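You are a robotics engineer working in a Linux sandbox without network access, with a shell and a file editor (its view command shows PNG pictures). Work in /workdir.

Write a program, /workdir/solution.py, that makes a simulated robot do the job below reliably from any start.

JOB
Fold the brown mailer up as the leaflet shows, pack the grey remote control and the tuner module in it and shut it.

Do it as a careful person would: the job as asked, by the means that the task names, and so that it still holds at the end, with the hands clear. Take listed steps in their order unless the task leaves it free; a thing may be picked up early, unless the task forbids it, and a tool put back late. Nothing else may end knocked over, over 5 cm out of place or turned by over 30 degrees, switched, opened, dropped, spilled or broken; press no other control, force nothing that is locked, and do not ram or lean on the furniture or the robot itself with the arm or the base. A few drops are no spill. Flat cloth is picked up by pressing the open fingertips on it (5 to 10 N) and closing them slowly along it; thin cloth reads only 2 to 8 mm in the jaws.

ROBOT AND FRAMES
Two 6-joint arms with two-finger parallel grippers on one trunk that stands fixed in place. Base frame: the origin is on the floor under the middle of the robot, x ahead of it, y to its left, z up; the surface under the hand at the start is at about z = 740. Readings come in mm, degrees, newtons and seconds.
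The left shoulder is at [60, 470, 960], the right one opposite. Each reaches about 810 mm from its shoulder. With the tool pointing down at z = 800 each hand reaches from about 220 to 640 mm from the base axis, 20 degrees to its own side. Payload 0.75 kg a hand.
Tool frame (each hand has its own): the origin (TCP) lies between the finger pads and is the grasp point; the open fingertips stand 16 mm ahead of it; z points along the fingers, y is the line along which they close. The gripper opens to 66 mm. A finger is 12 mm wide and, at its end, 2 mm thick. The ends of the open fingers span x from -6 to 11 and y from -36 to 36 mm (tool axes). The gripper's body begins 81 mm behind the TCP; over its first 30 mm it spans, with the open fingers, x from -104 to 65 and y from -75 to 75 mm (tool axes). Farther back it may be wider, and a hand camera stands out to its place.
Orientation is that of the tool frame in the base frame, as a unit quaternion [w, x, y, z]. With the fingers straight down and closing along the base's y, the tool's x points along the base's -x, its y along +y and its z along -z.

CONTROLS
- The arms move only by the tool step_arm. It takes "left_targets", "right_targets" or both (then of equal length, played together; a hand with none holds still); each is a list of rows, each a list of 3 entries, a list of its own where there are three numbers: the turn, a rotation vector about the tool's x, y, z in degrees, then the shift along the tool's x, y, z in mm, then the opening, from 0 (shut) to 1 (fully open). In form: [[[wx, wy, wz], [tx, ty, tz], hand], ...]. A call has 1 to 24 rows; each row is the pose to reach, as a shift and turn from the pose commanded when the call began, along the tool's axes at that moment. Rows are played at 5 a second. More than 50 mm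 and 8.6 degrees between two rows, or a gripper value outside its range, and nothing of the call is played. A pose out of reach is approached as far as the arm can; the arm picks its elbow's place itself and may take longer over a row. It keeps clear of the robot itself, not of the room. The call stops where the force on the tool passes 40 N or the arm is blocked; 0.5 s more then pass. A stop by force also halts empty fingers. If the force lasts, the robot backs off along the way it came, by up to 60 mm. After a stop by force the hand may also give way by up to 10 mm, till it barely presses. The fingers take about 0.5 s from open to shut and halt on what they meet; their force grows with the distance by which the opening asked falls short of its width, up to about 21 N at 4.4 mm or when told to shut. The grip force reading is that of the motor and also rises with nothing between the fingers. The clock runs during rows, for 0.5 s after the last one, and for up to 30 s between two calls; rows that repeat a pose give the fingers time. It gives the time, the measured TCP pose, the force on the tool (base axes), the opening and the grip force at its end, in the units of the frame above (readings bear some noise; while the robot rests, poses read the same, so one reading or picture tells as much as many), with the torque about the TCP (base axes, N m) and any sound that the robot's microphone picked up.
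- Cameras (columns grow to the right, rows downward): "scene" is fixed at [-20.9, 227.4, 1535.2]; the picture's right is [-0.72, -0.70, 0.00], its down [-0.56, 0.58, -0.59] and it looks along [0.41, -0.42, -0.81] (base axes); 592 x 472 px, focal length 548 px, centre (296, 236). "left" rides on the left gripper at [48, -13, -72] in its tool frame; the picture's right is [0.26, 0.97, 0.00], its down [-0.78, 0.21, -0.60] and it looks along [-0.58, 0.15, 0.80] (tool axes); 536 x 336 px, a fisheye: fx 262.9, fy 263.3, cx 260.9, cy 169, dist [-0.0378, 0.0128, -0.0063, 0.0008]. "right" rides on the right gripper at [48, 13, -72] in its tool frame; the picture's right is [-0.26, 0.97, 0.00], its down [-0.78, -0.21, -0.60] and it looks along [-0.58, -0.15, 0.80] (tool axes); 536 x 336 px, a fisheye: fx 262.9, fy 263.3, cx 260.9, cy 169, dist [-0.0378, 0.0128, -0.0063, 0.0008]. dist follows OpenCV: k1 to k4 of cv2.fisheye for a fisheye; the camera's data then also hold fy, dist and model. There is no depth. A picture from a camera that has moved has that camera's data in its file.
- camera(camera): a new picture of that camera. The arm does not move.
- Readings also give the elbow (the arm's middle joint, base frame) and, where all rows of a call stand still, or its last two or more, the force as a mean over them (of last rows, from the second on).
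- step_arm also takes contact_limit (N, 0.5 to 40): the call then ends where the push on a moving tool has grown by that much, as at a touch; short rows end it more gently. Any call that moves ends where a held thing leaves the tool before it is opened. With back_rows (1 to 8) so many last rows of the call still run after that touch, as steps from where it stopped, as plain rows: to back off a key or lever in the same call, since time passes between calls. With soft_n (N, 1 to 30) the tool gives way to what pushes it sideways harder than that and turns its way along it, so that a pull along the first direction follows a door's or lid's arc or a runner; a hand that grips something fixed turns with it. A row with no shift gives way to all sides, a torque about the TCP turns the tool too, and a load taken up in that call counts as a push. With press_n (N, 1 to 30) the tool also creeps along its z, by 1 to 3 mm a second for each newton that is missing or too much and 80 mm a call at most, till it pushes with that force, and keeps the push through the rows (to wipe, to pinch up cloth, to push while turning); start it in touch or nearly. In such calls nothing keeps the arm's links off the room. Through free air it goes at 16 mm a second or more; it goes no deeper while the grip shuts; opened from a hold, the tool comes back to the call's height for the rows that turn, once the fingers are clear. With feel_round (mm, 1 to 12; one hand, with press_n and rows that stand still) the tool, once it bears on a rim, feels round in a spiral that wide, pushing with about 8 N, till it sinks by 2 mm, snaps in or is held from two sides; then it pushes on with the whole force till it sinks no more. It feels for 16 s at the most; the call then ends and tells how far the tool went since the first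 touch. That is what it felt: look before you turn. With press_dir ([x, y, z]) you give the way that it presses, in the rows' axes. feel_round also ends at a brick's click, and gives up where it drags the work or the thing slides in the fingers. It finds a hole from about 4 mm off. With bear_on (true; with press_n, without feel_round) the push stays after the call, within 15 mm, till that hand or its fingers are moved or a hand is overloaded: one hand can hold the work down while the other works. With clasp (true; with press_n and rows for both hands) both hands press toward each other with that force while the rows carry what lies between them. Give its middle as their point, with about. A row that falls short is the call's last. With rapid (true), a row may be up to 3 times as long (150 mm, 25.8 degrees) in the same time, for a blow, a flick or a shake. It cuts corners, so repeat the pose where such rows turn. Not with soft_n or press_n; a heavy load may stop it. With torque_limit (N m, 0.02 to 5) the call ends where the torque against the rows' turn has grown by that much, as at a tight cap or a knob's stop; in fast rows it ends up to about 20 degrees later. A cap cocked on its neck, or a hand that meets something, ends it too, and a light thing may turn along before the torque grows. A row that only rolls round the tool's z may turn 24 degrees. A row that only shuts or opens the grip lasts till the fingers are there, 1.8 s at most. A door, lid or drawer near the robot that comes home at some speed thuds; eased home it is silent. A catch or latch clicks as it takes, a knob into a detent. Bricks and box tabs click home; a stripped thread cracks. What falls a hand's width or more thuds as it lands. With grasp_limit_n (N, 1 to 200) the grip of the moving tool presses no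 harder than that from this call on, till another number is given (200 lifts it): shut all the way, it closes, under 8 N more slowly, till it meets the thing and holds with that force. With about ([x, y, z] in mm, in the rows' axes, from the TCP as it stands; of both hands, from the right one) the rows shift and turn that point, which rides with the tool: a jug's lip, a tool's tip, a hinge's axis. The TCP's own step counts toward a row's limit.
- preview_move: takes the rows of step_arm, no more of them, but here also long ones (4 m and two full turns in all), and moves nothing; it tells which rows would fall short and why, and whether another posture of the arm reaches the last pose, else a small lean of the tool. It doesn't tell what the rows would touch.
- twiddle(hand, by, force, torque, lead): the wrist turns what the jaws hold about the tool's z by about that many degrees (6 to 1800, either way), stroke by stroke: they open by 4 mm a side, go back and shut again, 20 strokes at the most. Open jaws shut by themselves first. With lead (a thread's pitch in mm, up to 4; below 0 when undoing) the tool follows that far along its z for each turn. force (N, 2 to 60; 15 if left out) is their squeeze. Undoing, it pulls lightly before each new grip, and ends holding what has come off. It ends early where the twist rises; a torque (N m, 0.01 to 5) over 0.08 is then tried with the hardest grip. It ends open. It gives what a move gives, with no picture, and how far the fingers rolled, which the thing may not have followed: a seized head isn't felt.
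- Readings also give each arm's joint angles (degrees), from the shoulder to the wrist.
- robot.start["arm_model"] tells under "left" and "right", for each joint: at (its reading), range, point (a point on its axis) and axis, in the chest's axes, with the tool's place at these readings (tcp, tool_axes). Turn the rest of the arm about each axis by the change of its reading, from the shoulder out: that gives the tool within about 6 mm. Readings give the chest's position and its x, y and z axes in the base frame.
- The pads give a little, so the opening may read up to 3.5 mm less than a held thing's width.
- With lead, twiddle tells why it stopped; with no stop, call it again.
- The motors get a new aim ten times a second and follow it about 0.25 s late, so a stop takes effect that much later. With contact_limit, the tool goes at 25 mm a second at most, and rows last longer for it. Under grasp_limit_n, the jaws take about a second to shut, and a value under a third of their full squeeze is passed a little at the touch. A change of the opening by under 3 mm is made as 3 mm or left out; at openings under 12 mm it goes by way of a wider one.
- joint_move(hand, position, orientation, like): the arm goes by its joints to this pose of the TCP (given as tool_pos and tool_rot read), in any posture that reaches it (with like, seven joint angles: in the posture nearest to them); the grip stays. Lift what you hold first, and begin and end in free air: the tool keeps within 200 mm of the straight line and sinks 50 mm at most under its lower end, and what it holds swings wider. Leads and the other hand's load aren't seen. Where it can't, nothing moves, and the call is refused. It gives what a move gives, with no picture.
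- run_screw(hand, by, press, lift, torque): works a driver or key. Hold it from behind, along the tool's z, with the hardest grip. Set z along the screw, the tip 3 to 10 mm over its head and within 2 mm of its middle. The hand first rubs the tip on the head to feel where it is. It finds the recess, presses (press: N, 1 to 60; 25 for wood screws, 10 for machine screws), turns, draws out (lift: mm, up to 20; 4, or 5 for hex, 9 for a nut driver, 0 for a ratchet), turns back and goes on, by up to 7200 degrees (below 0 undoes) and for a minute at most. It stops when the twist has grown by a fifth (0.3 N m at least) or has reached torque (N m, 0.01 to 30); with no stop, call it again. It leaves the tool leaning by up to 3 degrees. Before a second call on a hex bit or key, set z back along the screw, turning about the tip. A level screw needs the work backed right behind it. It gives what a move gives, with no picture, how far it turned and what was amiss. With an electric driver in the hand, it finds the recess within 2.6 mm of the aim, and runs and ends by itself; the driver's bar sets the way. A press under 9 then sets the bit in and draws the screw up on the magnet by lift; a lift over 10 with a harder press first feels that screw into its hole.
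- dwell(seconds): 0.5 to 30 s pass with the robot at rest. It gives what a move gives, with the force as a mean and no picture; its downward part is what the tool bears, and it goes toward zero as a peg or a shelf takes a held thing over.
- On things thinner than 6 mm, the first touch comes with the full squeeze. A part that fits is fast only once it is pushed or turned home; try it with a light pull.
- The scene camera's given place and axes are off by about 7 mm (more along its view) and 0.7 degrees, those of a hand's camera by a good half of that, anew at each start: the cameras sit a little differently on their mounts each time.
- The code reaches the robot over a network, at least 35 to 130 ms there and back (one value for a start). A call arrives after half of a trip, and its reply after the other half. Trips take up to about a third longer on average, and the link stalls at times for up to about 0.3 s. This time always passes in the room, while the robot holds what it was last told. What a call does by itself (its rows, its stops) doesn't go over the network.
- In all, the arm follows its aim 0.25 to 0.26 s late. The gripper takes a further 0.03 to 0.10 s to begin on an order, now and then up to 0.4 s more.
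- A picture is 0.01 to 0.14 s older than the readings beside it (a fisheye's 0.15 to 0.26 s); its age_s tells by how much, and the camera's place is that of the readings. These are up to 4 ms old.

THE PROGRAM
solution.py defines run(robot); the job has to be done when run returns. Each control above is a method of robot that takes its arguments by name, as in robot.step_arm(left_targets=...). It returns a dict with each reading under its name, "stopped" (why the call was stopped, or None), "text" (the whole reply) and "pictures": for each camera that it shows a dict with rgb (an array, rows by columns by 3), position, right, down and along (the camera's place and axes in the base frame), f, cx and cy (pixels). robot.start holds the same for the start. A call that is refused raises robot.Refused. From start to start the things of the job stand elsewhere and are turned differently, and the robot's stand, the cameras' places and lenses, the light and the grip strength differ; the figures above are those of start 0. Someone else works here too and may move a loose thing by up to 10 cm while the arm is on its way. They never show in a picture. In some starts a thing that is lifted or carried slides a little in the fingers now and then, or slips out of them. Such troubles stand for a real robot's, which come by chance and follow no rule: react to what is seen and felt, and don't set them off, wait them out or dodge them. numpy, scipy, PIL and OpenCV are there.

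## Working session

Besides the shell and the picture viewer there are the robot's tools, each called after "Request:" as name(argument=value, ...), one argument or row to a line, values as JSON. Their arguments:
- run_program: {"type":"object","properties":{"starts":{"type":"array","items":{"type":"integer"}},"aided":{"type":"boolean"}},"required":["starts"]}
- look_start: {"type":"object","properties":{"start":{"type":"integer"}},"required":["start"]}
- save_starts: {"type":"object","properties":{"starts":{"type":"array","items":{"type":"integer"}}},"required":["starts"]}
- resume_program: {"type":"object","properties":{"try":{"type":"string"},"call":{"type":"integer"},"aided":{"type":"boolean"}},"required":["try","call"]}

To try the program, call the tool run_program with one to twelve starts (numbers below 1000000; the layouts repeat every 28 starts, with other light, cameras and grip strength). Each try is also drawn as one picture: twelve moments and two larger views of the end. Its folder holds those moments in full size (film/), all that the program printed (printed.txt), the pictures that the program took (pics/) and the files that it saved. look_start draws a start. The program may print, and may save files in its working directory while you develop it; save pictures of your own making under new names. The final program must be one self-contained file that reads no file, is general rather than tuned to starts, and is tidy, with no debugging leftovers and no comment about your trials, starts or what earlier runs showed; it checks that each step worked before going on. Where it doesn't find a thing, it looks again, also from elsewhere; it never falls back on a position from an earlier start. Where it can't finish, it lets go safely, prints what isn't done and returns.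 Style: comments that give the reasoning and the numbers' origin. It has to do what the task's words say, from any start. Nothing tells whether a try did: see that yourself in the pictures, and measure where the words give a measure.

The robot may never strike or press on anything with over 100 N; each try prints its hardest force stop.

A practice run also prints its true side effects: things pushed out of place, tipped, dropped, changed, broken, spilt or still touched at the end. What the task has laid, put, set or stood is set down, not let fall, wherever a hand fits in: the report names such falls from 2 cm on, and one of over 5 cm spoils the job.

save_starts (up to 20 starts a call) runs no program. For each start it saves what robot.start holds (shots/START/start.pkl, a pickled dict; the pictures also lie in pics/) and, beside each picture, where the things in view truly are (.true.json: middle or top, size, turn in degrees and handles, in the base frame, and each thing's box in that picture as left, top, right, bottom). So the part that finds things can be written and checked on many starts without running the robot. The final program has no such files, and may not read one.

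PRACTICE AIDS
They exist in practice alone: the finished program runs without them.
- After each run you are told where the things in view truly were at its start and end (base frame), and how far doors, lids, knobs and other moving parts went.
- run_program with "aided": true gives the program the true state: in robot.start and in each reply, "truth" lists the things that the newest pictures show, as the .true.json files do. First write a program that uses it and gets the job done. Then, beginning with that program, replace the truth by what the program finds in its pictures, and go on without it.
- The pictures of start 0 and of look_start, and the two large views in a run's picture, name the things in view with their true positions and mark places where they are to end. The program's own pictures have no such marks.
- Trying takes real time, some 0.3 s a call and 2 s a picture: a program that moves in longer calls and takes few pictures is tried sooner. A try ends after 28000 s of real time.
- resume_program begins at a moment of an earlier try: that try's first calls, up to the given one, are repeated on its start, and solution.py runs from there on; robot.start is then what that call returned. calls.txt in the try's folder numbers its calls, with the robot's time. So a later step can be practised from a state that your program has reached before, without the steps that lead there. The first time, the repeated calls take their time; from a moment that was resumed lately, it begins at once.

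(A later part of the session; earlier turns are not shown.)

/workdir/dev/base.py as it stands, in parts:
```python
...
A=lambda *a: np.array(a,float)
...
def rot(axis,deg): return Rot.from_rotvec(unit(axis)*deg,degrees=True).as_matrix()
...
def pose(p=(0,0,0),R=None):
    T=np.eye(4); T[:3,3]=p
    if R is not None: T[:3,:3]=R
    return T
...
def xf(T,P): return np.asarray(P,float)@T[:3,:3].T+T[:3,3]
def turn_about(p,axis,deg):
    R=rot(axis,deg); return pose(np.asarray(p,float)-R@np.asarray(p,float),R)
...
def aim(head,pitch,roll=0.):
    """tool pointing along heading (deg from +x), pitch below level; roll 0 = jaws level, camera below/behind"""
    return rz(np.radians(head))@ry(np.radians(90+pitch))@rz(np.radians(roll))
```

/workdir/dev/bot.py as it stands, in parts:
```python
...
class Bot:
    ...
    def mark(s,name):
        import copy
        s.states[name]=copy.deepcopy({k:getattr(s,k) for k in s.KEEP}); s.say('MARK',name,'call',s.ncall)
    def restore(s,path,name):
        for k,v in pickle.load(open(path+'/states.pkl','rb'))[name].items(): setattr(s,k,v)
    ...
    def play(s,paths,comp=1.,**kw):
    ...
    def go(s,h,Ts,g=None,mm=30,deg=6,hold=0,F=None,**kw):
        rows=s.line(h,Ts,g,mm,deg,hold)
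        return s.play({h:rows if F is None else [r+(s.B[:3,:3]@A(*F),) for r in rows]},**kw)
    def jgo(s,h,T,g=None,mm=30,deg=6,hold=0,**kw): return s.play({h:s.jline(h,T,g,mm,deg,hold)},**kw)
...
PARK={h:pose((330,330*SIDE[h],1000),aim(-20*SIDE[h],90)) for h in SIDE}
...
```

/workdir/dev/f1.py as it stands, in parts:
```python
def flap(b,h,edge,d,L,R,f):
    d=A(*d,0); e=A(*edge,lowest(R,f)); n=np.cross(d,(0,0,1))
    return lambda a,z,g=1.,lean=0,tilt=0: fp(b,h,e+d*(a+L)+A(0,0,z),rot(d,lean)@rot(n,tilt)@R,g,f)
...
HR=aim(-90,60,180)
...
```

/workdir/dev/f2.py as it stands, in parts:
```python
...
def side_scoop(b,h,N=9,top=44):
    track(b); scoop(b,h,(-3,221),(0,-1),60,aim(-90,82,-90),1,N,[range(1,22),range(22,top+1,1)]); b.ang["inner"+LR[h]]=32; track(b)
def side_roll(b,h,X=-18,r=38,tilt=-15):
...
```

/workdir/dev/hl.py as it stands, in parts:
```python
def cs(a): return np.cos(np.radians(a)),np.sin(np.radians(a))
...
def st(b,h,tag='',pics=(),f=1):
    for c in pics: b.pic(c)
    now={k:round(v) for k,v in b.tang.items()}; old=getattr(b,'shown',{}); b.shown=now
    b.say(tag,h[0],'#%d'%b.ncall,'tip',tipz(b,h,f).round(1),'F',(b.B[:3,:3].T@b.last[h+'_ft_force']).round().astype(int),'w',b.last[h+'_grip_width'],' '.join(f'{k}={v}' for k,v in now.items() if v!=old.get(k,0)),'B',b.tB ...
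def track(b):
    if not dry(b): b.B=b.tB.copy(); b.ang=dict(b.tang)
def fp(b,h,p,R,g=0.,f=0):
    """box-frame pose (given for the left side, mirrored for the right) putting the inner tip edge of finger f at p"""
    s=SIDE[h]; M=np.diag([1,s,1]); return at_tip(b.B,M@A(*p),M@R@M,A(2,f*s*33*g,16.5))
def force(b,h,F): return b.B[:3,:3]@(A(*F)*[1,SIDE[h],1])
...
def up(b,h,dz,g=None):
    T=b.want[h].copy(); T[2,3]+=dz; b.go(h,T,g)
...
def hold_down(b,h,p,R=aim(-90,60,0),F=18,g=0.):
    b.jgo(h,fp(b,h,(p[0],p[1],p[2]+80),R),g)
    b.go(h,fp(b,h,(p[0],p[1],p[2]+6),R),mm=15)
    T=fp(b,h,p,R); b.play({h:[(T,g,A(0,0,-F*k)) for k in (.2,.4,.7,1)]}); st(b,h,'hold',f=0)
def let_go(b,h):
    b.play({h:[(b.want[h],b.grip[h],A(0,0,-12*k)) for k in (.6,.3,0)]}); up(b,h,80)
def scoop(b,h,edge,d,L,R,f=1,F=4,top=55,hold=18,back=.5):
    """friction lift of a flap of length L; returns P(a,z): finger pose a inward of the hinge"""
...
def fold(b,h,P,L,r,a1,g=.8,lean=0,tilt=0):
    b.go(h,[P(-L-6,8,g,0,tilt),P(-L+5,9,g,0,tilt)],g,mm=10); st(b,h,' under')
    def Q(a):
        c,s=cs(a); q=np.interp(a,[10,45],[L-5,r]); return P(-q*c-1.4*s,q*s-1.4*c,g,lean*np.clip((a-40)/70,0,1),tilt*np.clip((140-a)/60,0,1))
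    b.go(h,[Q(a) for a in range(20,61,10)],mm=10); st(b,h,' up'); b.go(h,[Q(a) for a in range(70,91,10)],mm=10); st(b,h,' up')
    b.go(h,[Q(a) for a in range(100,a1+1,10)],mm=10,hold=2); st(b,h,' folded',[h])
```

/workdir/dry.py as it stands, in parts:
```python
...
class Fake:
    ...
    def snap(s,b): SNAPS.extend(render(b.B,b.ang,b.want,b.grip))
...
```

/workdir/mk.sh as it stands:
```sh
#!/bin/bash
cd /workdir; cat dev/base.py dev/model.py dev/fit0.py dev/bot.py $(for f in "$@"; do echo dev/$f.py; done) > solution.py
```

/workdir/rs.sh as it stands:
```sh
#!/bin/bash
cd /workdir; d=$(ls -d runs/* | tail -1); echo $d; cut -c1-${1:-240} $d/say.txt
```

```bash
cd /workdir; ./rs.sh 130
```

```text
runs/043_start10
pinch r #112 tip [66.2 88.9 32.2] F [-8 -7  2] w 2.2 fearR=85 innerR=22 bearL=87 bearR=90 B [375.  -1.] 1
swing 24 20.0 r #113 tip [55.9 91.1 34.2] F [ 9  8 -2] w 2.2 back=15 bearR=89 B [373.  -2.] 0
swing 48 20.0 r #114 tip [43.2 93.6 33.7] F [ 5  2 10] w 2.2 back=33 B [372.  -3.] -1
swing 68 9.4 r #115 tip [30.8 93.2 20.9] F [ 5  4 11] w 2.5 back=45 bearR=88 B [372.  -3.] -1
swing 90 8.5 r #116 tip [20.5 92.8  7.1] F [3 4 9] w 2.5 back=68 B [372.  -3.] -1
swung r #117 tip [20.3 92.7  6.4] F [ 1 -2  8] w 2.2 back=70 B [372.  -3.] -1
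MARK back call 117
alone r #120 tip [20.1 92.5  6.4] F [ 1 -3  9] w 2.2 lid=-1 bearR=89 B [372.  -3.] -1
down l #125 tip [30.6 89.4  4.9] F [-6  7  9] w 10.1 bearL=88 B [372.  -3.] -1
press l #127 tip [31.  91.   4.9] F [ 6 -4  9] w 2.0 bearL=91 B [372.  -2.] -2
open r #128 tip [22.9 85.2  6.5] F [1 2 2] w 20.2 back=71 bearR=86 B [371.  -3.] -2
away r #130 tip [23.2 87.  73.8] F [ 0  1 -4] w 20.2  B [371.  -3.] -2
MARK held call 130
pinch r #133 tip [-68.3  89.5  36.2] F [0 3 6] w 2.2 fearR=91 B [371.  -2.] -1
swing 14 20.3 r #134 tip [-61.   89.5  38. ] F [-6 -7  4] w 2.2 fearR=90 front=12 B [371.  -2.] -1
swing 28 19.8 r #135 tip [-53.4  88.2  38. ] F [-9 -9 13] w 2.2 fearR=92 front=24 B [371.  -2.] -1
STOP stopped in row 20 (right hand): the held thing left the tool; the comm
swing 68 16.0 r #136 tip [-26.6  91.1  15.6] F [ 1 -1  1] w 0.0 fearR=90 front=12 B [375.  -2.] 1
swing 96 16.0 r #137 tip [-15.4  91.1   3.2] F [ -8 -12  17] w 0.0 fearR=84 front=10 back=70 B [376.  -2.] 1
swung r #138 tip [-14.5  90.4   3.4] F [ -9 -11  15] w 0.0 back=69 B [376.  -1.] 1
MARK front call 138
lean 52 l #139 tip [31.5 94.7  4.6] F [ 3  0 18] w 2.0 back=70 bearL=90 B [377.  -1.] 1
lean 48 l #140 tip [31.6 94.9  4.7] F [ 3 -1 18] w 2.0  B [377.  -1.] 1
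lean 44 l #141 tip [31.8 95.1  4.7] F [ 5 -3 18] w 2.0  B [377.  -1.] 1
open r #142 tip [-10.7  86.    3.9] F [-1 -1  4] w 19.9  B [377.  -1.] 1
away r #145 tip [-23.7  91.9  67.1] F [ 1  0 -4] w 19.9  B [377.  -1.] 1
MARK both call 145
```

```bash
cd /workdir; cat > dev/f3.py <<'E'
def ear(b,h,end):
    track(b); P=scoop(b,h,(82*end,143),(0,-1),53,aim(-90,80,-90),1,4,[range(1,22),range(23,55,2)])
    fold(b,h,P,53,42,160,tilt=15*(end>0)); b.ang[('bear' if end>0 else 'fear')+LR[h]]=85
    b.go(h,[P(10,45,.8),P(-10,70,.8),P(-10,110,.8)]); st(b,h,'ear')
def lift_back(b,h,top=60):
    u,v=36,36
    def G(a):
        R=aim(0,96,0); T=turn_about((56.4,0,1.4),(0,-1,0),a)@pose(A(56.4+u,91,1.4+v)+10*R[:,2],R); return fp(b,h,T[:3,3],T[:3,:3])
    track(b); T=G(0); T[2,3]+=60; b.jgo(h,T,.4)
    b.go(h,G(0),.4,mm=15,hold=1); b.go(h,G(0),0.,hold=2,grasp_limit_n=200); st(b,h,'pinch',f=0)
    for aa in (range(3,top//2+1,3),range(top//2+3,top+1,3)):
        b.ang['back']=aa[-1]-5; b.play({h:[(G(a),0.) for a in aa]}); st(b,h,f'lift {aa[-1]}',f=0)
    b.ang['back']=20; b.play({h:[(G(a),0.) for a in range(top,top-31,-5)]}); st(b,h,'back',f=0); b.go(h,b.want[h],.3,hold=2); up(b,h,70); st(b,h,'lifted',f=0)
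def front_up(b,h):
    scoop(b,h,(-117.5,40),(1,0),61,aim(0,84,90),-1,9,[range(1,15),range(15,29)]); track(b)
    P=flap(b,h,(-117.5,45),(1,0),61,aim(0,84,90),-1)
    b.go(h,P(-68,-.5),mm=10,hold=1); b.go(h,P(-57,-.5),mm=4); st(b,h,' under',f=-1)
    def Q(a,q=None,g=1.):
        c,s=cs(a); q=q or np.interp(a,[0,50],[58,46]); k=np.clip((a-30)/60,0,1); m=np.interp(a,[0,30,90],[1,1.6,2.5])
        return P(-q*c-1.4*s,max(q*s-1.4*c,0),g,-15*k,-6*k),g,force(b,h,A(m*g,0,0))
    for aa in(range(3,31,3),range(35,91,5)):
        b.ang['front']=aa[0]; b.play({h:[Q(a) for a in aa]}); st(b,h,f' {aa[-1]}',f=-1)
    b.ang['front']=90; b.play({h:[Q(90,q,g) for q,g in((43,.8),(40,.6),(38,.4),(36,.2),(36,.04))]+[(Q(90,36,.04)[0],0.)]*2}); st(b,h,'front',[h],f=-1)
def low(b,h,p,X=30,z=2.8,Y=91):
    R=aim(0,p,180); C=A(*[(x-2,0,0) for x in(-3.5,7.5)]); return fp(b,h,(X,Y,z-(C@R.T)[:,2].min()),R)
def jig(b,o,X=30,g=.4):
    track(b); b.jgo(o,low(b,o,52,X-40,100),g); b.go(o,[low(b,o,48,X-16,35),low(b,o,44,X-3,9)],mm=12,hold=1); st(b,o,'above',[o],f=0)
    b.go(o,low(b,o,44,X,2),mm=3,hold=1); b.play({o:[(low(b,o,44,X),g,A(0,0,-14*k)) for k in(.2,.4,.7,1)]}); st(b,o,'jig',[o],f=0)
def push_lid(b,h,top=92,r=186):
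    track(b); R=aim(-90,28,-90); f=1 if R[2,1]<0 else -1; a0=b.ang['back']
    def G(a,d=16):
        W=turn_about((56.4,0,1.4),(0,-1,0),a); Wr=rot((0,-1,0),max(a-a0,0)*.8)
        return fp(b,h,xf(W,(56.4+r,78.5-d*.88,-d*.47)),Wr@R,1.,f)
    T=G(a0-3,-25); T[2,3]+=60; b.jgo(h,T,1.); T=G(a0-3,16); Tb=T.copy(); Tb[:3,3]+=force(b,h,(0,35,0)); b.go(h,[Tb,T],mm=12); st(b,h,'under',[h],f=f)
    for aa in (np.arange(a0,45,3),np.arange(46,75,3),np.linspace(76,top,9)):
        b.ang['back']=aa[len(aa)//2]; b.play({h:[(G(a),1.) for a in aa]}); st(b,h,f'lid {aa[-1]:.0f}',f=f)
    b.ang['back']=87; return G
def prep(b):
    hold_down(b,'right',(0,42,4),HR,F=12); h='left'; ear(b,h,1); ear(b,h,-1); side_scoop(b,h); up(b,h,80); b.jgo(h,PARK[h]); let_go(b,'right'); b.jgo('right',PARK['right']); track(b)
    hold_down(b,'left',(0,42,4),HR,F=12); h='right'
    ear(b,h,1); ear(b,h,-1); b.mark('ears'); side_scoop(b,h); up(b,h,80); b.mark('prep')
def walls1(b):
    h,o='right','left'; lift_back(b,h); b.mark('lifted')
    let_go(b,o); track(b); hold_down(b,o,(22,40,4),aim(-90,66,180),F=12); front_up(b,h); b.mark('front')
def walls2(b):
    h,o='right','left'; let_go(b,o); st(b,h,'alone',f=0); jig(b,o)
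    b.go(h,b.want[h],.3,hold=2); up(b,h,70); st(b,h,'away',[h],f=0); b.mark('jig'); snap(b)
def walls3(b):
    h,o='right','left'; G=push_lid(b,h); st(b,o,'lid',[o,h],f=0); b.mark('lid')
    b.play({o:[(b.want[o],0.,A(0,0,-10))]*3},grasp_limit_n=200); st(b,o,'shut',f=0)
    b.go(h,[G(86),G(86,-25)],mm=10); st(b,h,'away',[h,o,'scene']); b.mark('both'); snap(b)
E
cat > dev/m.py <<'E'
def main(b):
    b.restore('/workdir/runs/008_start10','cal'); b.ang={}
    prep(b); walls1(b); walls2(b); walls3(b)
E
./mk.sh hl f1 f2 f3 m; python3 dry.py 10 8 cal 2>&1 | tail -40
```

```text
104 ['fold:374', 'ear:461'] 9  margin 11
133 ['lift_back:468', 'walls1:501'] 6  margin 11
134 ['lift_back:468', 'walls1:501'] 3  margin 11
136 ['lift_back:470', 'walls1:501'] 10 rbody/fearR:2@9 
137 ['lift_back:471', 'walls1:501'] 7 rbody/fearR:2@0 
146 ['scoop:381', 'front_up:473'] 6 rbody/deck:10@5 
147 ['scoop:381', 'front_up:473'] 7 rbody/deck:8@2 
154 ['front_up:475', 'walls1:502'] 5 rbody/deck:9@4 
155 ['front_up:475', 'walls1:502'] 3 rbody/deck:12@0 
162 ['jig:485', 'walls2:504'] 47 l/r:1@30 
164 ['jig:485', 'walls2:504'] 10 lroot/front:0@8 lbody/deck:12@2 lbody/front:2@8 lbody/fearL:4@8 l/r:1@0 
166 ['jig:486', 'walls2:504'] 4 lroot/front:-0@0 lbody/front:-1@0 lbody/fearL:1@2 
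167 ['jig:486', 'walls2:504'] 4 lroot/front:2@0 lbody/front:0@0 lbody/fearL:1@0 
172 ['push_lid:492', 'walls3:507'] 17  margin 8
['main:512', 'walls3:507', 'push_lid:492', 'go:262', 'play:219'] RuntimeError('right cannot reach [609. -97. 835.] [19.60120037 70.05658328 35.16079888 64.33487844 68.33316128 -0.60401349] from [19.6163382  68.42151769 36.28115154 64.13611122 68.53586296 -0.08915308]')
```

```bash
cd /workdir; python3 - <<'E'
s=open('dev/f3.py').read()
s=s.replace("R=aim(-90,28,-90); f=1","R=aim(-68,28,-90); f=1").replace("top=92,r=186","top=92,r=200").replace("(56.4+r,78.5-d*.88,-d*.47)","(56.4+r+d*.33,78.5-d*.82,-d*.47)")
s=s.replace("st(b,o,'above',[o],f=0)","st(b,o,'above',[o],f=0); snap(b)")
open('dev/f3.py','w').write(s)
E
./mk.sh hl f1 f2 f3 m; python3 dry.py 10 8 cal 2>&1 | tail -8
```

```text
166 ['jig:486', 'walls2:504'] 4 lroot/front:-0@0 lbody/front:-1@0 lbody/fearL:1@2 
167 ['jig:486', 'walls2:504'] 4 lroot/front:2@0 lbody/front:0@0 lbody/fearL:1@0 
173 ['push_lid:492', 'walls3:507'] 10  margin 8
175 ['push_lid:494', 'walls3:507'] 9  margin 10
177 ['push_lid:494', 'walls3:507'] 9  margin 8
180 ['walls3:508', 'main:512'] 3 lroot/front:2@0 lbody/front:0@0 lbody/fearL:1@0 
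181 ['walls3:509', 'main:512'] 8  margin 9
dry ok 122 calls
```

View /workdir/v/b.png

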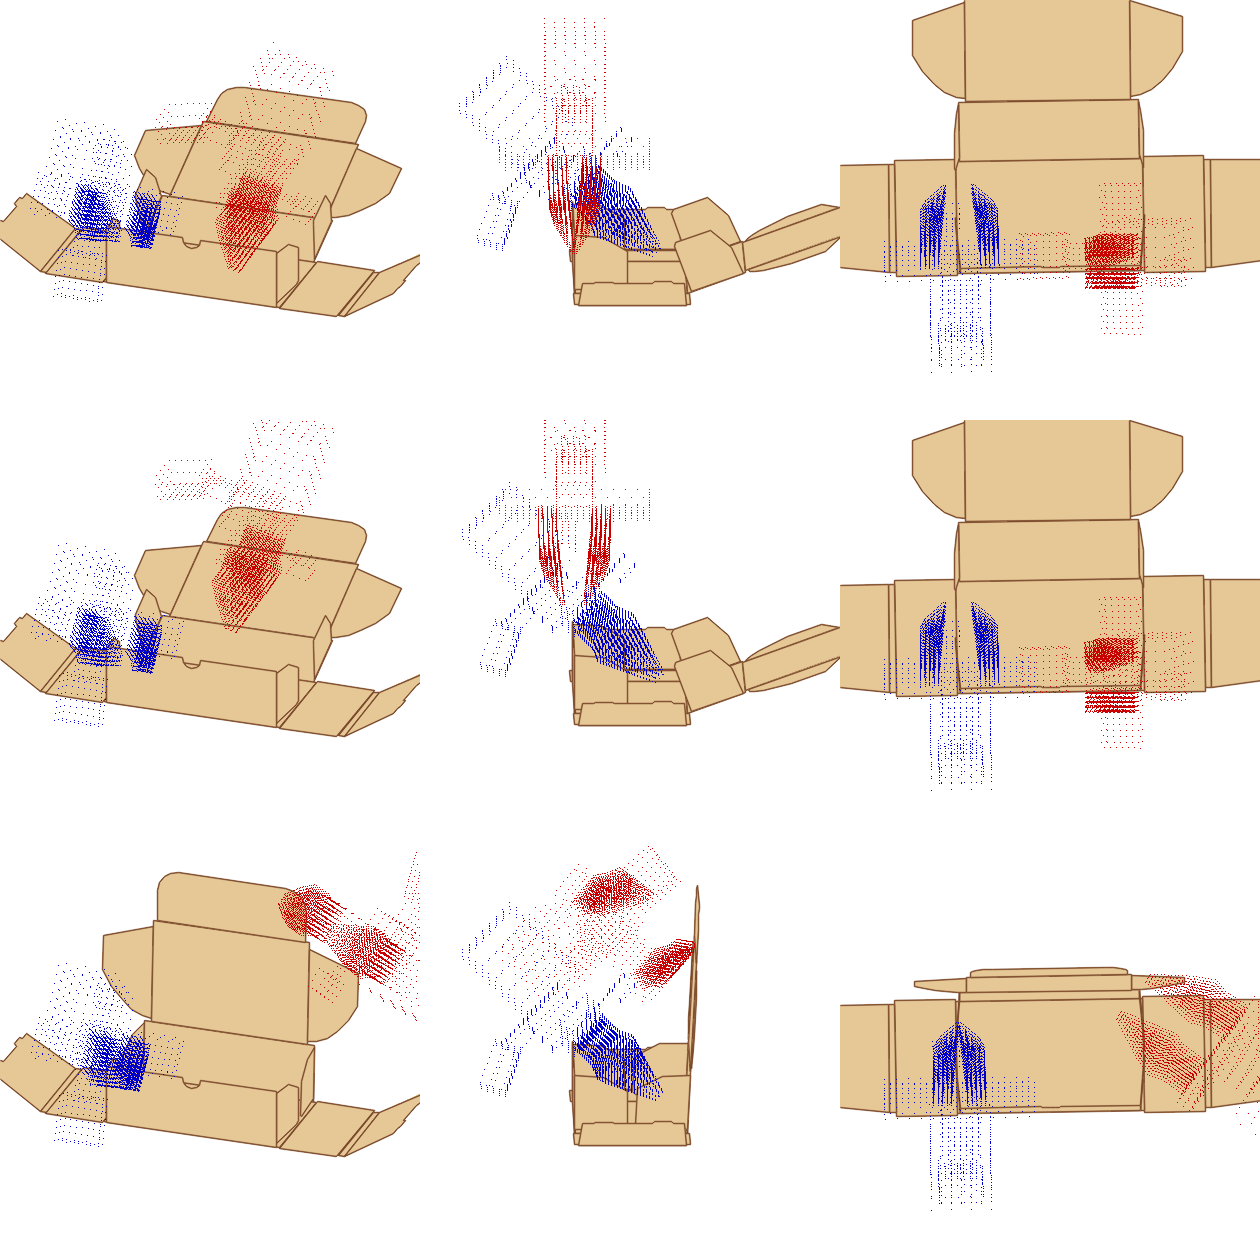

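```bash
cd /workdir; python3 - <<'E'
s=open('dev/f3.py').read()
a=s.index('def front_up'); z=s.index('def low')
s=s[:a]+s[a:z].replace("aim(0,84,90),-1","aim(0,84,-90),1").replace("f=-1","f=1")+s[z:]
s=s.replace("st(b,o,'above',[o],f=0); snap(b)","st(b,o,'above',[o],f=0)")
open('dev/f3.py','w').write(s)
E
./mk.sh hl f1 f2 f3 m; python3 dry.py 10 8 cal 2>&1 | tail -18
```

```text
104 ['fold:374', 'ear:461'] 9  margin 11
133 ['lift_back:468', 'walls1:501'] 6  margin 11
134 ['lift_back:468', 'walls1:501'] 3  margin 11
136 ['lift_back:470', 'walls1:501'] 10 rbody/fearR:2@9 
137 ['lift_back:471', 'walls1:501'] 7 rbody/fearR:2@0 
146 ['scoop:381', 'front_up:473'] 6 rbody/deck:10@5 
147 ['scoop:381', 'front_up:473'] 7 rbody/deck:9@2 margin 12
154 ['front_up:475', 'walls1:502'] 5 rbody/deck:9@4 
155 ['front_up:475', 'walls1:502'] 3 rbody/deck:12@0 
164 ['jig:485', 'walls2:504'] 10 lroot/front:0@8 lbody/deck:12@2 lbody/front:2@8 lbody/fearL:4@8 
166 ['jig:486', 'walls2:504'] 4 lroot/front:-0@0 lbody/front:-1@0 lbody/fearL:1@2 
167 ['jig:486', 'walls2:504'] 4 lroot/front:2@0 lbody/front:0@0 lbody/fearL:1@0 
173 ['push_lid:492', 'walls3:507'] 10  margin 8
175 ['push_lid:494', 'walls3:507'] 9  margin 10
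177 ['push_lid:494', 'walls3:507'] 9  margin 8
180 ['walls3:508', 'main:512'] 3 lroot/front:2@0 lbody/front:0@0 lbody/fearL:1@0 
181 ['walls3:509', 'main:512'] 8  margin 9
dry ok 122 calls
```

```bash
cd /workdir; sed -i 's/def lift_back(b,h,top=60)/def lift_back(b,h,top=54)/' dev/f3.py; ./mk.sh hl f1 f2 f3 m; python3 dry.py 10 8 cal 2>&1 | grep -v margin | tail -12
```

```text
146 ['scoop:381', 'front_up:473'] 6 rbody/deck:10@5 
154 ['front_up:475', 'walls1:502'] 5 rbody/deck:9@4 
155 ['front_up:475', 'walls1:502'] 3 rbody/deck:12@0 
164 ['jig:485', 'walls2:504'] 10 lroot/front:0@8 lbody/deck:12@2 lbody/front:2@8 lbody/fearL:4@8 
166 ['jig:486', 'walls2:504'] 4 lroot/front:-0@0 lbody/front:-1@0 lbody/fearL:1@2 
167 ['jig:486', 'walls2:504'] 4 lroot/front:2@0 lbody/front:0@0 lbody/fearL:1@0 
180 ['walls3:508', 'main:512'] 3 lroot/front:2@0 lbody/front:0@0 lbody/fearL:1@0 
dry ok 122 calls
```

Request:
resume_program(
  try="008_start10",
  call=42,
  aided=true,
)

```text
start 10: the program crashed; ended at 339 s after 130 calls; force stops 0; side effects: mailer is still touched; mailer left front ear is still touched; mailer left side is still touched; picture: runs/044_start10/film.png
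truly, at the start (base frame, mm): brown mailer middle [372.0, -4.0, 741.0], turned -90.0 degrees; grey remote control middle [371.0, -353.0, 749.0], turned 87.0 degrees; brown mailer inside top [376.0, -3.0, 743.0], turned -90.0 degrees; tuner module middle [395.0, 300.0, 748.0], turned 51.0 degrees; brown mailer right front ear middle [287.0, -119.0, 741.0], turned to -0.0 degrees (shut 90.0, open 0.0); brown mailer right outer wall middle [372.0, -128.0, 741.0], turned to -0.0 degrees (shut 90.0, open 0.0); brown mailer right wall top middle [373.0, -161.0, 741.0], turned to 0.0 degrees (shut 90.0, open 0.0); brown mailer right inner wall middle [373.0, -195.0, 741.0], turned to 0.0 degrees (shut 90.0, open 0.0); brown mailer left front ear middle [285.0, 111.0, 741.0], turned to -0.0 degrees (shut 90.0, open 0.0); brown mailer front wall middle [285.0, -4.0, 741.0], turned to 0.0 degrees (shut 90.0, open 0.0); brown mailer left outer wall middle [371.0, 120.0, 741.0], turned to -0.0 degrees (shut 90.0, open 0.0); brown mailer right back ear middle [458.0, -118.0, 741.0], turned to 0.0 degrees (shut 90.0, open 0.0); brown mailer left wall top middle [370.0, 154.0, 741.0], turned to 0.0 degrees (shut 90.0, open 0.0); brown mailer left inner wall middle [370.0, 188.0, 741.0], turned to 0.0 degrees (shut 90.0, open 0.0); brown mailer back wall middle [459.0, -3.0, 741.0], turned to -0.0 degrees (shut 90.0, open 0.0); brown mailer left back ear middle [456.0, 112.0, 741.0], turned to 0.0 degrees (shut 90.0, open 0.0)
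truly, at the end (base frame, mm): brown mailer middle [404.0, -6.0, 742.0], turned -77.0 degrees; grey remote control middle [371.0, -353.0, 749.0], turned 87.0 degrees; brown mailer inside top [408.0, -5.0, 743.0], turned -77.0 degrees; tuner module middle [395.0, 300.0, 748.0], turned 51.0 degrees; brown mailer left outer wall middle [375.0, 115.0, 741.0], turned to 0.1 degrees (shut 90.0, open 0.0); brown mailer left back ear middle [459.0, 101.0, 773.0], turned to 86.8 degrees (shut 90.0, open 0.0); brown mailer left wall top middle [368.0, 148.0, 741.0], turned to -0.1 degrees (shut 90.0, open 0.0); brown mailer left inner wall middle [360.0, 178.0, 751.0], turned to 18.6 degrees (shut 90.0, open 0.0); brown mailer left front ear middle [300.0, 63.0, 767.0], turned to 86.9 degrees (shut 90.0, open 0.0); brown mailer right front ear middle [343.0, -116.0, 767.0], turned to 83.7 degrees (shut 90.0, open 0.0); brown mailer back wall middle [488.0, 14.0, 749.0], turned to 14.4 degrees (shut 90.0, open 0.0); brown mailer front wall middle [320.0, -26.0, 742.0], turned to 0.7 degrees (shut 90.0, open 0.0); brown mailer right outer wall middle [433.0, -127.0, 742.0], turned to 0.1 degrees (shut 90.0, open 0.0); brown mailer left lid wing middle [545.0, 135.0, 771.0], turned to 0.0 degrees (shut 90.0, open 0.0); brown mailer right back ear middle [502.0, -77.0, 773.0], turned to 86.6 degrees (shut 90.0, open 0.0); brown mailer right wall top middle [441.0, -160.0, 742.0], turned to -0.1 degrees (shut 90.0, open 0.0)
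truly, parts that move: brown mailer right front ear turns from 90 (shut) to 0 (open) degrees: -0 at the start, -0 to 162 on the way, 83.7 at the end; brown mailer right outer wall turns from 90 (shut) to 0 (open) degrees: -0 at the start, -0.1 to 0.6 on the way, 0.1 at the end; brown mailer right wall top turns from 90 (shut) to 0 (open) degrees: 0 at the start, -0.1 to 7.6 on the way, -0.1 at the end; brown mailer right inner wall turns from 90 (shut) to 0 (open) degrees: 0 at the start, 0 to 47.9 on the way, 19.9 at the end; brown mailer left front ear turns from 90 (shut) to 0 (open) degrees: -0 at the start, -0 to 162.4 on the way, 86.9 at the end; brown mailer front wall turns from 90 (shut) to 0 (open) degrees: 0 at the start, 0 to 0.9 on the way, 0.7 at the end; brown mailer left outer wall turns from 90 (shut) to 0 (open) degrees: -0 at the start, -0.1 to 0.9 on the way, 0.1 at the end; brown mailer right back ear turns from 90 (shut) to 0 (open) degrees: 0 at the start, 0 to 165.3 on the way, 86.6 at the end
Traceback (most recent call last):
  File "solution.py", line 326, in run
    try: main(b)
         ~~~~^^^
  File "solution.py", line 512, in main
    prep(b); walls1(b); walls2(b); walls3(b)
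                                   ~~~~~~^^^
  File "solution.py", line 507, in walls3
    h,o='right','left'; G=push_lid(b,h); st(b,o,'lid',[o,h],f=0); b.mark('lid')
                          ~~~~~~~~^^^^^
  File "solution.py", line 492, in push_lid
    T=G(a0-3,-25); T[2,3]+=60; b.jgo(h,T,1.); T=G(a0-3,16); Tb=T.copy(); Tb[:3,3]+=force(b,h,(0,35,0)); b.go(h,[Tb,T],mm=12); st(b,h,'under',[h],f=f)
                               ~~~~~^^^^^^^^
  File "solution.py", line 263, in jgo
    def jgo(s,h,T,g=None,mm=30,deg=6,hold=0,**kw): return s.play({h:s.jline(h,T,g,mm,deg,hold)},**kw)
                                                                    ~~~~~~~^^^^^^^^^^^^^^^^^^^
  File "solution.py", line 254, in jline
    if margin(q1)<1: raise RuntimeError(f'{h} cannot reach {T[:3,3].round()} {q1}')
                     ^^^^^^^^^^^^^^^^^^^^^^^^^^^^^^^^^^^^^^^^^^^^^^^^^^^^^^^^^^^^^^
RuntimeError: right cannot reach [665. -47. 886.] None
```

```bash
cd /workdir; ./rs.sh 130 | sed -n '/MARK ears/,$p'
```

```text
MARK ears call 122
shut r #126 tip [ -4.  219.8  -0.1] F [ -6 -22  12] w 62.2  B [375.  -3.] 0
 21 8.1 r #127 tip [ -4.7 217.4  16.9] F [  1 -16  -2] w 58.0 topR=8 innerR=9 B [375.  -2.] 0
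 44 6.7 r #128 tip [ -4.9 198.7  45.4] F [ -4 -15  12] w 47.6 topR=3 innerR=48 B [375.  -2.] 0
 off r #131 tip [ -3.6 226.9  42.1] F [ 6  5 -4] w 65.8 topR=0 innerR=21 B [376.  -2.] 0
MARK prep call 132
pinch r #135 tip [90.  88.2 25.2] F [2 1 8] w 2.2 bearR=90 B [376.  -2.] 0
lift 27 r #136 tip [76.9 93.  33.4] F [11 10 -5] w 2.2 back=15 lid=-1 B [372.  -3.] -2
lift 54 r #137 tip [59.4 94.5 43. ] F [2 0 3] w 2.2 back=38 bearR=89 B [371.  -4.] -3
back r #138 tip [76.  95.  31.9] F [-7 -9 -2] w 2.2 back=10 bearR=90 B [371.  -4.] -3
lifted r #140 tip [ 77.1  94.1 102.2] F [ 0  0 -5] w 20.2 bearR=87 B [371.  -4.] -3
MARK lifted call 140
hold l #145 tip [22.4 42.1  4.2] F [ 1 -1 20] w 0.0  B [373.  -5.] -3
shut r #149 tip [-112.2   40.2    0.7] F [-17  -8  12] w 57.7 fearL=84 outerL=1 fearR=84 back=11 B [379.  -5.] 0
 14 0.1 r #150 tip [-47.7  61.2  14.7] F [ 0 -1 -4] w 22.4 outerR=1 innerR=20 front=1 back=14 B [401.  -4.] 11
 28 15.9 r #151 tip [-38.8  59.7  26.5] F [ 0  0 -4] w 0.0 lid=0 B [401.  -4.] 11
 off r #154 tip [-126.7   40.9   27.6] F [ 4 10 -4] w 66.1  B [401.  -4.] 11
 under r #156 tip [-120.6   41.7    0.5] F [-9 -7  7] w 66.1  B [401.  -4.] 11
 30 r #157 tip [-94.7  52.9  20.2] F [ 0  0 -4] w 66.1 outerL=0 outerR=0 front=0 back=15 B [405.  -4.] 13
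 90 r #158 tip [-48.3  53.6  44.5] F [-8 -5  2] w 66.1  B [405.  -4.] 13
front r #160 tip [-58.9  44.5  31.5] F [ 9  6 -4] w 0.0  B [405.  -4.] 13
MARK front call 160
alone r #162 tip [-58.1  44.5  31.8] F [ 7  5 -4] w 0.0 back=14 B [404.  -6.] 13
above l #166 tip [27.1 91.  11.8] F [-2  7  3] w 26.0  B [404.  -6.] 13
jig l #169 tip [25.8 91.   5.4] F [ 3 -1 22] w 24.9 fearL=87 B [404.  -6.] 13
away r #172 tip [-63.3  39.1 101.8] F [ 0  0 -4] w 19.9 front=1 B [404.  -6.] 13
MARK jig call 172
```

```bash
cd /workdir; python3 - <<'E'
s=open('dev/f3.py').read()
a=s.index('def lift_back'); z=s.index('def low')
s=s[:a]+'''def lift(b,h,end,top=54):
    u,v=(36,36) if end>0 else (30,38); wall='back' if end>0 else 'front'
    def G(a):
        R=aim(0,96 if end>0 else 64,0); T=turn_about((56.4*end,0,1.4),(0,-end,0),a)@pose(A((56.4+u)*end,91,1.4+v)+10*R[:,2],R); return fp(b,h,T[:3,3],T[:3,:3])
    track(b); T=G(0); T[2,3]+=60; b.jgo(h,T,.4)
    b.go(h,G(0),.4,mm=15,hold=1); b.go(h,G(0),0.,hold=2,grasp_limit_n=200); st(b,h,'pinch',f=0)
    for aa in (range(3,top//2+1,3),range(top//2+3,top+1,3)):
        b.ang[wall]=aa[-1]-5; b.play({h:[(G(a),0.) for a in aa]}); st(b,h,f'lift {aa[-1]}',f=0)
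    b.ang[wall]=15; b.play({h:[(G(a),0.) for a in range(top,top-21,-5)]}); st(b,h,'back',f=0); b.go(h,b.want[h],.3,hold=2); up(b,h,70); st(b,h,'lifted',f=0)
def front_up(b,h):
    track(b); P=flap(b,h,(-117.5,35),(1,0),61,aim(0,84,-90),1)
    b.jgo(h,P(-68,80),1.); b.go(h,P(-68,4),mm=15,hold=1); b.go(h,P(-55,4),mm=4); st(b,h,' under',f=1)
    def Q(a,q=None,g=1.):
        c,s=cs(a); q=q or np.interp(a,[0,50],[56,46]); k=np.clip((a-30)/60,0,1); m=np.interp(a,[0,30,90],[1,1.6,2.5])
        return P(-q*c-1.4*s,max(q*s-1.4*c,0),g,-10*k,-6*k),g,force(b,h,A(m*g,0,0))
    for aa in(range(6,31,3),range(35,61,5),range(65,91,5)):
        b.ang['front']=aa[0]; b.play({h:[Q(a) for a in aa]}); st(b,h,f' {aa[-1]}',f=1)
    b.ang['front']=90; b.play({h:[Q(90,q,g) for q,g in((43,.8),(40,.6),(38,.4),(36,.2),(36,.04))]+[(Q(90,36,.04)[0],0.)]*2}); st(b,h,'front',[h],f=1)
'''+s[z:]
s=s.replace("h,o='right','left'; lift_back(b,h); b.mark('lifted')","h,o='right','left'; lift(b,h,1); lift(b,h,-1); b.mark('lifted')")
open('dev/f3.py','w').write(s)
E
cat > dev/m.py <<'E'
def main(b):
    b.restore('/workdir/runs/044_start10','prep'); b.ang.update(b.tang)
    walls1(b); walls2(b); walls3(b)
E
./mk.sh hl f1 f2 f3 m; python3 dry.py 10 44 prep 2>&1 | tail -22
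```

```text
133 ['lift:468', 'walls1:500'] 6  margin 10
134 ['lift:468', 'walls1:500'] 3  margin 10
141 ['lift:468', 'walls1:500'] 6 rbody/deck:8@4 
142 ['lift:468', 'walls1:500'] 3 rbody/deck:8@0 
143 ['lift:470', 'walls1:500'] 9 rbody/deck:15@0 
154 ['front_up:474', 'walls1:501'] 7  margin 12
163 ['jig:484', 'walls2:503'] 47 l/r:8@30 
165 ['jig:484', 'walls2:503'] 10 lroot/front:0@8 lbody/front:2@8 lbody/fearL:4@8 l/r:6@4 
167 ['jig:485', 'walls2:503'] 4 lroot/front:-0@0 lbody/front:-1@0 lbody/fearL:1@2 
168 ['jig:485', 'walls2:503'] 4 lroot/front:2@0 lbody/front:0@0 lbody/fearL:1@0 
174 ['push_lid:491', 'walls3:506'] 10  margin 4
176 ['push_lid:493', 'walls3:506'] 10  margin 6
178 ['push_lid:493', 'walls3:506'] 9  margin 6
181 ['walls3:507', 'main:511'] 3 lroot/front:2@0 lbody/front:0@0 lbody/fearL:1@0 
182 ['walls3:508', 'main:511'] 8  margin 8
dry ok 44 calls
```

```bash
cd /workdir; sed -i 's/(-117.5,35),(1,0),61,aim(0,84,-90)/(-117.5,44),(1,0),61,aim(0,84,-90)/; s/g,-10\*k,-6\*k/g,-15*k,-6*k/' dev/f3.py; ./mk.sh hl f1 f2 f3 m; python3 dry.py 10 44 prep 2>&1 | grep -e l/r -e ok -e Err
```

```text
dry ok 44 calls
```

Request:
resume_program(
  try="044_start10",
  call=132,
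  aided=true,
)

```text
start 10: the program crashed; ended at 352 s after 46 calls; force stops 0; side effects: mailer front is still touched; mailer flap is still touched; mailer left side is still touched; mailer left front ear is still touched; picture: runs/045_start10/film.png
truly, at the start (base frame, mm): brown mailer middle [372.0, -4.0, 741.0], turned -90.0 degrees; grey remote control middle [371.0, -353.0, 749.0], turned 87.0 degrees; brown mailer inside top [376.0, -3.0, 743.0], turned -90.0 degrees; tuner module middle [395.0, 300.0, 748.0], turned 51.0 degrees; brown mailer right front ear middle [287.0, -119.0, 741.0], turned to -0.0 degrees (shut 90.0, open 0.0); brown mailer right outer wall middle [372.0, -128.0, 741.0], turned to -0.0 degrees (shut 90.0, open 0.0); brown mailer right wall top middle [373.0, -161.0, 741.0], turned to 0.0 degrees (shut 90.0, open 0.0); brown mailer right inner wall middle [373.0, -195.0, 741.0], turned to 0.0 degrees (shut 90.0, open 0.0); brown mailer left front ear middle [285.0, 111.0, 741.0], turned to -0.0 degrees (shut 90.0, open 0.0); brown mailer front wall middle [285.0, -4.0, 741.0], turned to 0.0 degrees (shut 90.0, open 0.0); brown mailer left outer wall middle [371.0, 120.0, 741.0], turned to -0.0 degrees (shut 90.0, open 0.0); brown mailer right back ear middle [458.0, -118.0, 741.0], turned to 0.0 degrees (shut 90.0, open 0.0); brown mailer left wall top middle [370.0, 154.0, 741.0], turned to 0.0 degrees (shut 90.0, open 0.0); brown mailer left inner wall middle [370.0, 188.0, 741.0], turned to 0.0 degrees (shut 90.0, open 0.0); brown mailer back wall middle [459.0, -3.0, 741.0], turned to -0.0 degrees (shut 90.0, open 0.0); brown mailer left back ear middle [456.0, 112.0, 741.0], turned to 0.0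 degrees (shut 90.0, open 0.0)
truly, at the end (base frame, mm): brown mailer middle [375.0, -15.0, 745.0], turned -94.0 degrees; grey remote control middle [371.0, -353.0, 749.0], turned 87.0 degrees; tuner module middle [395.0, 300.0, 748.0], turned 51.0 degrees; brown mailer left back ear middle [429.0, 74.0, 779.0], turned to 86.4 degrees (shut 90.0, open 0.0); brown mailer left outer wall middle [384.0, 109.0, 741.0], turned to 2.1 degrees (shut 90.0, open 0.0); brown mailer left front ear middle [350.0, 82.0, 770.0], turned to 82.1 degrees (shut 90.0, open 0.0); brown mailer left wall top middle [386.0, 143.0, 742.0], turned to 0.1 degrees (shut 90.0, open 0.0); brown mailer tuck flap middle [499.0, -17.0, 930.0], turned to 0.4 degrees (shut 90.0, open 0.0); brown mailer left inner wall middle [389.0, 174.0, 751.0], turned to 18.9 degrees (shut 90.0, open 0.0); brown mailer right lid wing middle [467.0, -122.0, 856.0], turned to 0.0 degrees (shut 90.0, open 0.0); brown mailer back wall middle [445.0, -19.0, 772.0], turned to 62.8 degrees (shut 90.0, open 0.0); brown mailer front wall middle [319.0, -9.0, 775.0], turned to 90.7 degrees (shut 90.0, open 0.0); brown mailer left lid wing middle [483.0, 86.0, 849.0], turned to 0.0 degrees (shut 90.0, open 0.0); brown mailer lid middle [475.0, -18.0, 852.0], turned to 10.2 degrees (shut 90.0, open 0.0); brown mailer right back ear middle [415.0, -108.0, 785.0], turned to 86.7 degrees (shut 90.0, open 0.0); brown mailer right front ear middle [337.0, -103.0, 777.0], turned to 84.5 degrees (shut 90.0, open 0.0)
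truly, parts that move: brown mailer right front ear turns from 90 (shut) to 0 (open) degrees: -0 at the start, -0 to 162 on the way, 84.5 at the end; brown mailer right outer wall turns from 90 (shut) to 0 (open) degrees: -0 at the start, -0.1 to 0.3 on the way, 0.1 at the end; brown mailer right wall top turns from 90 (shut) to 0 (open) degrees: 0 at the start, 0 to 7.6 on the way, 0.2 at the end; brown mailer right inner wall turns from 90 (shut) to 0 (open) degrees: 0 at the start, 0 to 47.9 on the way, 20.6 at the end; brown mailer left front ear turns from 90 (shut) to 0 (open) degrees: -0 at the start, -0 to 162.4 on the way, 82.1 at the end; brown mailer front wall turns from 90 (shut) to 0 (open) degrees: 0 at the start, 0 to 90.7 on the way, 90.7 at the end; brown mailer left outer wall turns from 90 (shut) to 0 (open) degrees: -0 at the start, -0.1 to 2.1 on the way, 2.1 at the end; brown mailer right back ear turns from 90 (shut) to 0 (open) degrees: 0 at the start, 0 to 165.3 on the way, 86.7 at the end
Traceback (most recent call last):
  File "solution.py", line 326, in run
    try: main(b)
         ~~~~^^^
  File "solution.py", line 511, in main
    walls1(b); walls2(b); walls3(b)
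                          ~~~~~~^^^
  File "solution.py", line 506, in walls3
    h,o='right','left'; G=push_lid(b,h); st(b,o,'lid',[o,h],f=0); b.mark('lid')
                          ~~~~~~~~^^^^^
  File "solution.py", line 493, in push_lid
    b.ang['back']=aa[len(aa)//2]; b.play({h:[(G(a),1.) for a in aa]}); st(b,h,f'lid {aa[-1]:.0f}',f=f)
                                  ~~~~~~^^^^^^^^^^^^^^^^^^^^^^^^^^^^^
  File "solution.py", line 219, in play
    if margin(q1)<1 or abs(q1-q).max()>40: raise RuntimeError(f'{h} cannot reach {T[:3,3].round()} {q1} from {q}')
                                           ^^^^^^^^^^^^^^^^^^^^^^^^^^^^^^^^^^^^^^^^^^^^^^^^^^^^^^^^^^^^^^^^^^^^^^^
RuntimeError: right cannot reach [396. -81. 965.] [  47.32459567   24.06312832  127.1943545   174.67379609   67.7704503  -140.54284802] from [  46.3353231    23.83215706  126.20061714  173.62240319   65.67378251 -138.61425783]
```

```bash
cd /workdir; ./rs.sh 130
```

```text
runs/045_start10
pinch r #135 tip [89.8 88.2 25.2] F [2 1 6] w 2.2 fearL=85 innerL=19 fearR=85 innerR=21 bearL=87 bearR=90 B [376.  -2.] 0
lift 27 r #136 tip [77.2 93.2 33.5] F [10 10 -5] w 2.2 back=15 lid=-1 B [372.  -3.] -2
lift 54 r #137 tip [59.3 94.7 42.8] F [3 0 2] w 2.2 back=38 bearR=89 B [371.  -4.] -3
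back r #138 tip [71.6 95.5 36.4] F [-3 -6 -2] w 2.2 back=18 B [371.  -4.] -3
lifted r #140 tip [ 70.4  94.1 105.7] F [ 0  0 -4] w 20.2 back=12 bearR=87 B [370.  -4.] -3
pinch r #143 tip [-81.6  89.9  30.1] F [1 4 4] w 2.0 fearR=90 B [370.  -4.] -3
lift 27 r #144 tip [-71.4  89.5  36.4] F [-6 -8  1] w 2.0 fearR=91 front=19 B [371.  -4.] -3
lift 54 r #145 tip [-54.2  88.9  39. ] F [-9 -9  5] w 2.2 fearR=92 front=46 B [371.  -4.] -3
back r #146 tip [-66.9  88.6  37.7] F [1 4 0] w 2.2 front=26 B [371.  -4.] -3
lifted r #148 tip [-64.2  90.5 105.9] F [ 0  0 -5] w 20.2 fearR=85 front=20 B [371.  -4.] -3
MARK lifted call 148
hold l #153 tip [20.7 42.   3.9] F [-1  1 20] w 0.0  B [373.  -5.] -3
 under r #156 tip [-114.    44.6    1.7] F [-4 -6  2] w 66.1  B [373.  -6.] -3
 30 r #157 tip [-104.9   45.7   17.5] F [-5  0 -5] w 66.1 front=36 B [374.  -6.] -3
 60 r #158 tip [-82.8  44.1  34.7] F [ 1 11 -3] w 66.1 front=62 B [375.  -6.] -1
 90 r #159 tip [-56.   46.1  42.2] F [-1  5 -3] w 66.1 front=86 B [379.  -8.] 1
front r #161 tip [-56.7  44.3  32.9] F [ 8 10  0] w 6.2 outerL=1 front=79 lid=0 B [383.  -7.] 3
MARK front call 161
alone r #163 tip [-55.9  43.   34.8] F [4 6 0] w 2.2 outerL=0 front=86 bearL=86 B [377. -11.] -2
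above l #167 tip [27.4 90.6 13.8] F [-3  4  6] w 26.0 fearL=84 front=87 B [376. -12.] -3
jig l #170 tip [28.9 90.5  6.6] F [ 2 -2 22] w 26.0 fearL=83 outerL=2 front=90 B [375. -14.] -4
away r #173 tip [-63.6  37.4 101.7] F [ 1 -1 -5] w 19.9 fearR=84 B [375. -14.] -4
MARK jig call 173
under r #176 tip [255.6  62.4  18.1] F [-8 -5  4] w 66.1 fearL=82 tuck=-1 B [375. -14.] -4
lid 42 r #177 tip [216.1  67.2 120.7] F [ 9  6 -6] w 66.1 back=33 lid=8 tuck=0 B [375. -14.] -4
lid 73 r #178 tip [129.6  68.4 189.1] F [ 7  4 -6] w 66.1 front=91 back=63 lid=10 B [375. -15.] -4
```

```bash
cd /workdir; python3 - <<'E'
s=open('dev/f3.py').read()
s=s.replace("Wr=rot((0,-1,0),max(a-a0,0)*.8)","k=np.clip((a-a0)/(90-a0),0,1)").replace("Wr@R,1.,f)","aim(-68-4*k,28,-90+80*k),1.,f)").replace("top=92,r=200","top=96,r=200")
open('dev/f3.py','w').write(s)
E
cat > dev/m.py <<'E'
def main(b):
    b.restore('/workdir/runs/045_start10','jig'); b.ang.update(b.tang)
    walls3(b); side_roll(b,'right')
E
./mk.sh hl f1 f2 f3 m; python3 dry.py 10 45 jig 2>&1 | tail -22
```

```text
174 ['push_lid:491', 'walls3:506'] 10  margin 6
176 ['push_lid:493', 'walls3:506'] 11  margin 8
181 ['walls3:507', 'main:511'] 3 lroot/front:2@0 lbody/front:0@0 lbody/fearL:1@0 
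189 ['side_roll:447', 'main:511'] 11 rroot/innerR:0@0 
190 ['side_roll:447', 'main:511'] 10 rroot/innerR:-1@8 margin 7
191 ['side_roll:447', 'main:511'] 11 rroot/innerR:-1@10 margin 7
['main:511', 'side_roll:448', 'play:219'] RuntimeError('right cannot reach [ 353. -109.  818.] [ 46.31956863  22.66345446 120.02406903  81.89366165  11.60201102 -22.12029082] from [ 47.68004197  21.86817881 117.54342503  36.60551262  12.17989954  22.79362343]')
```

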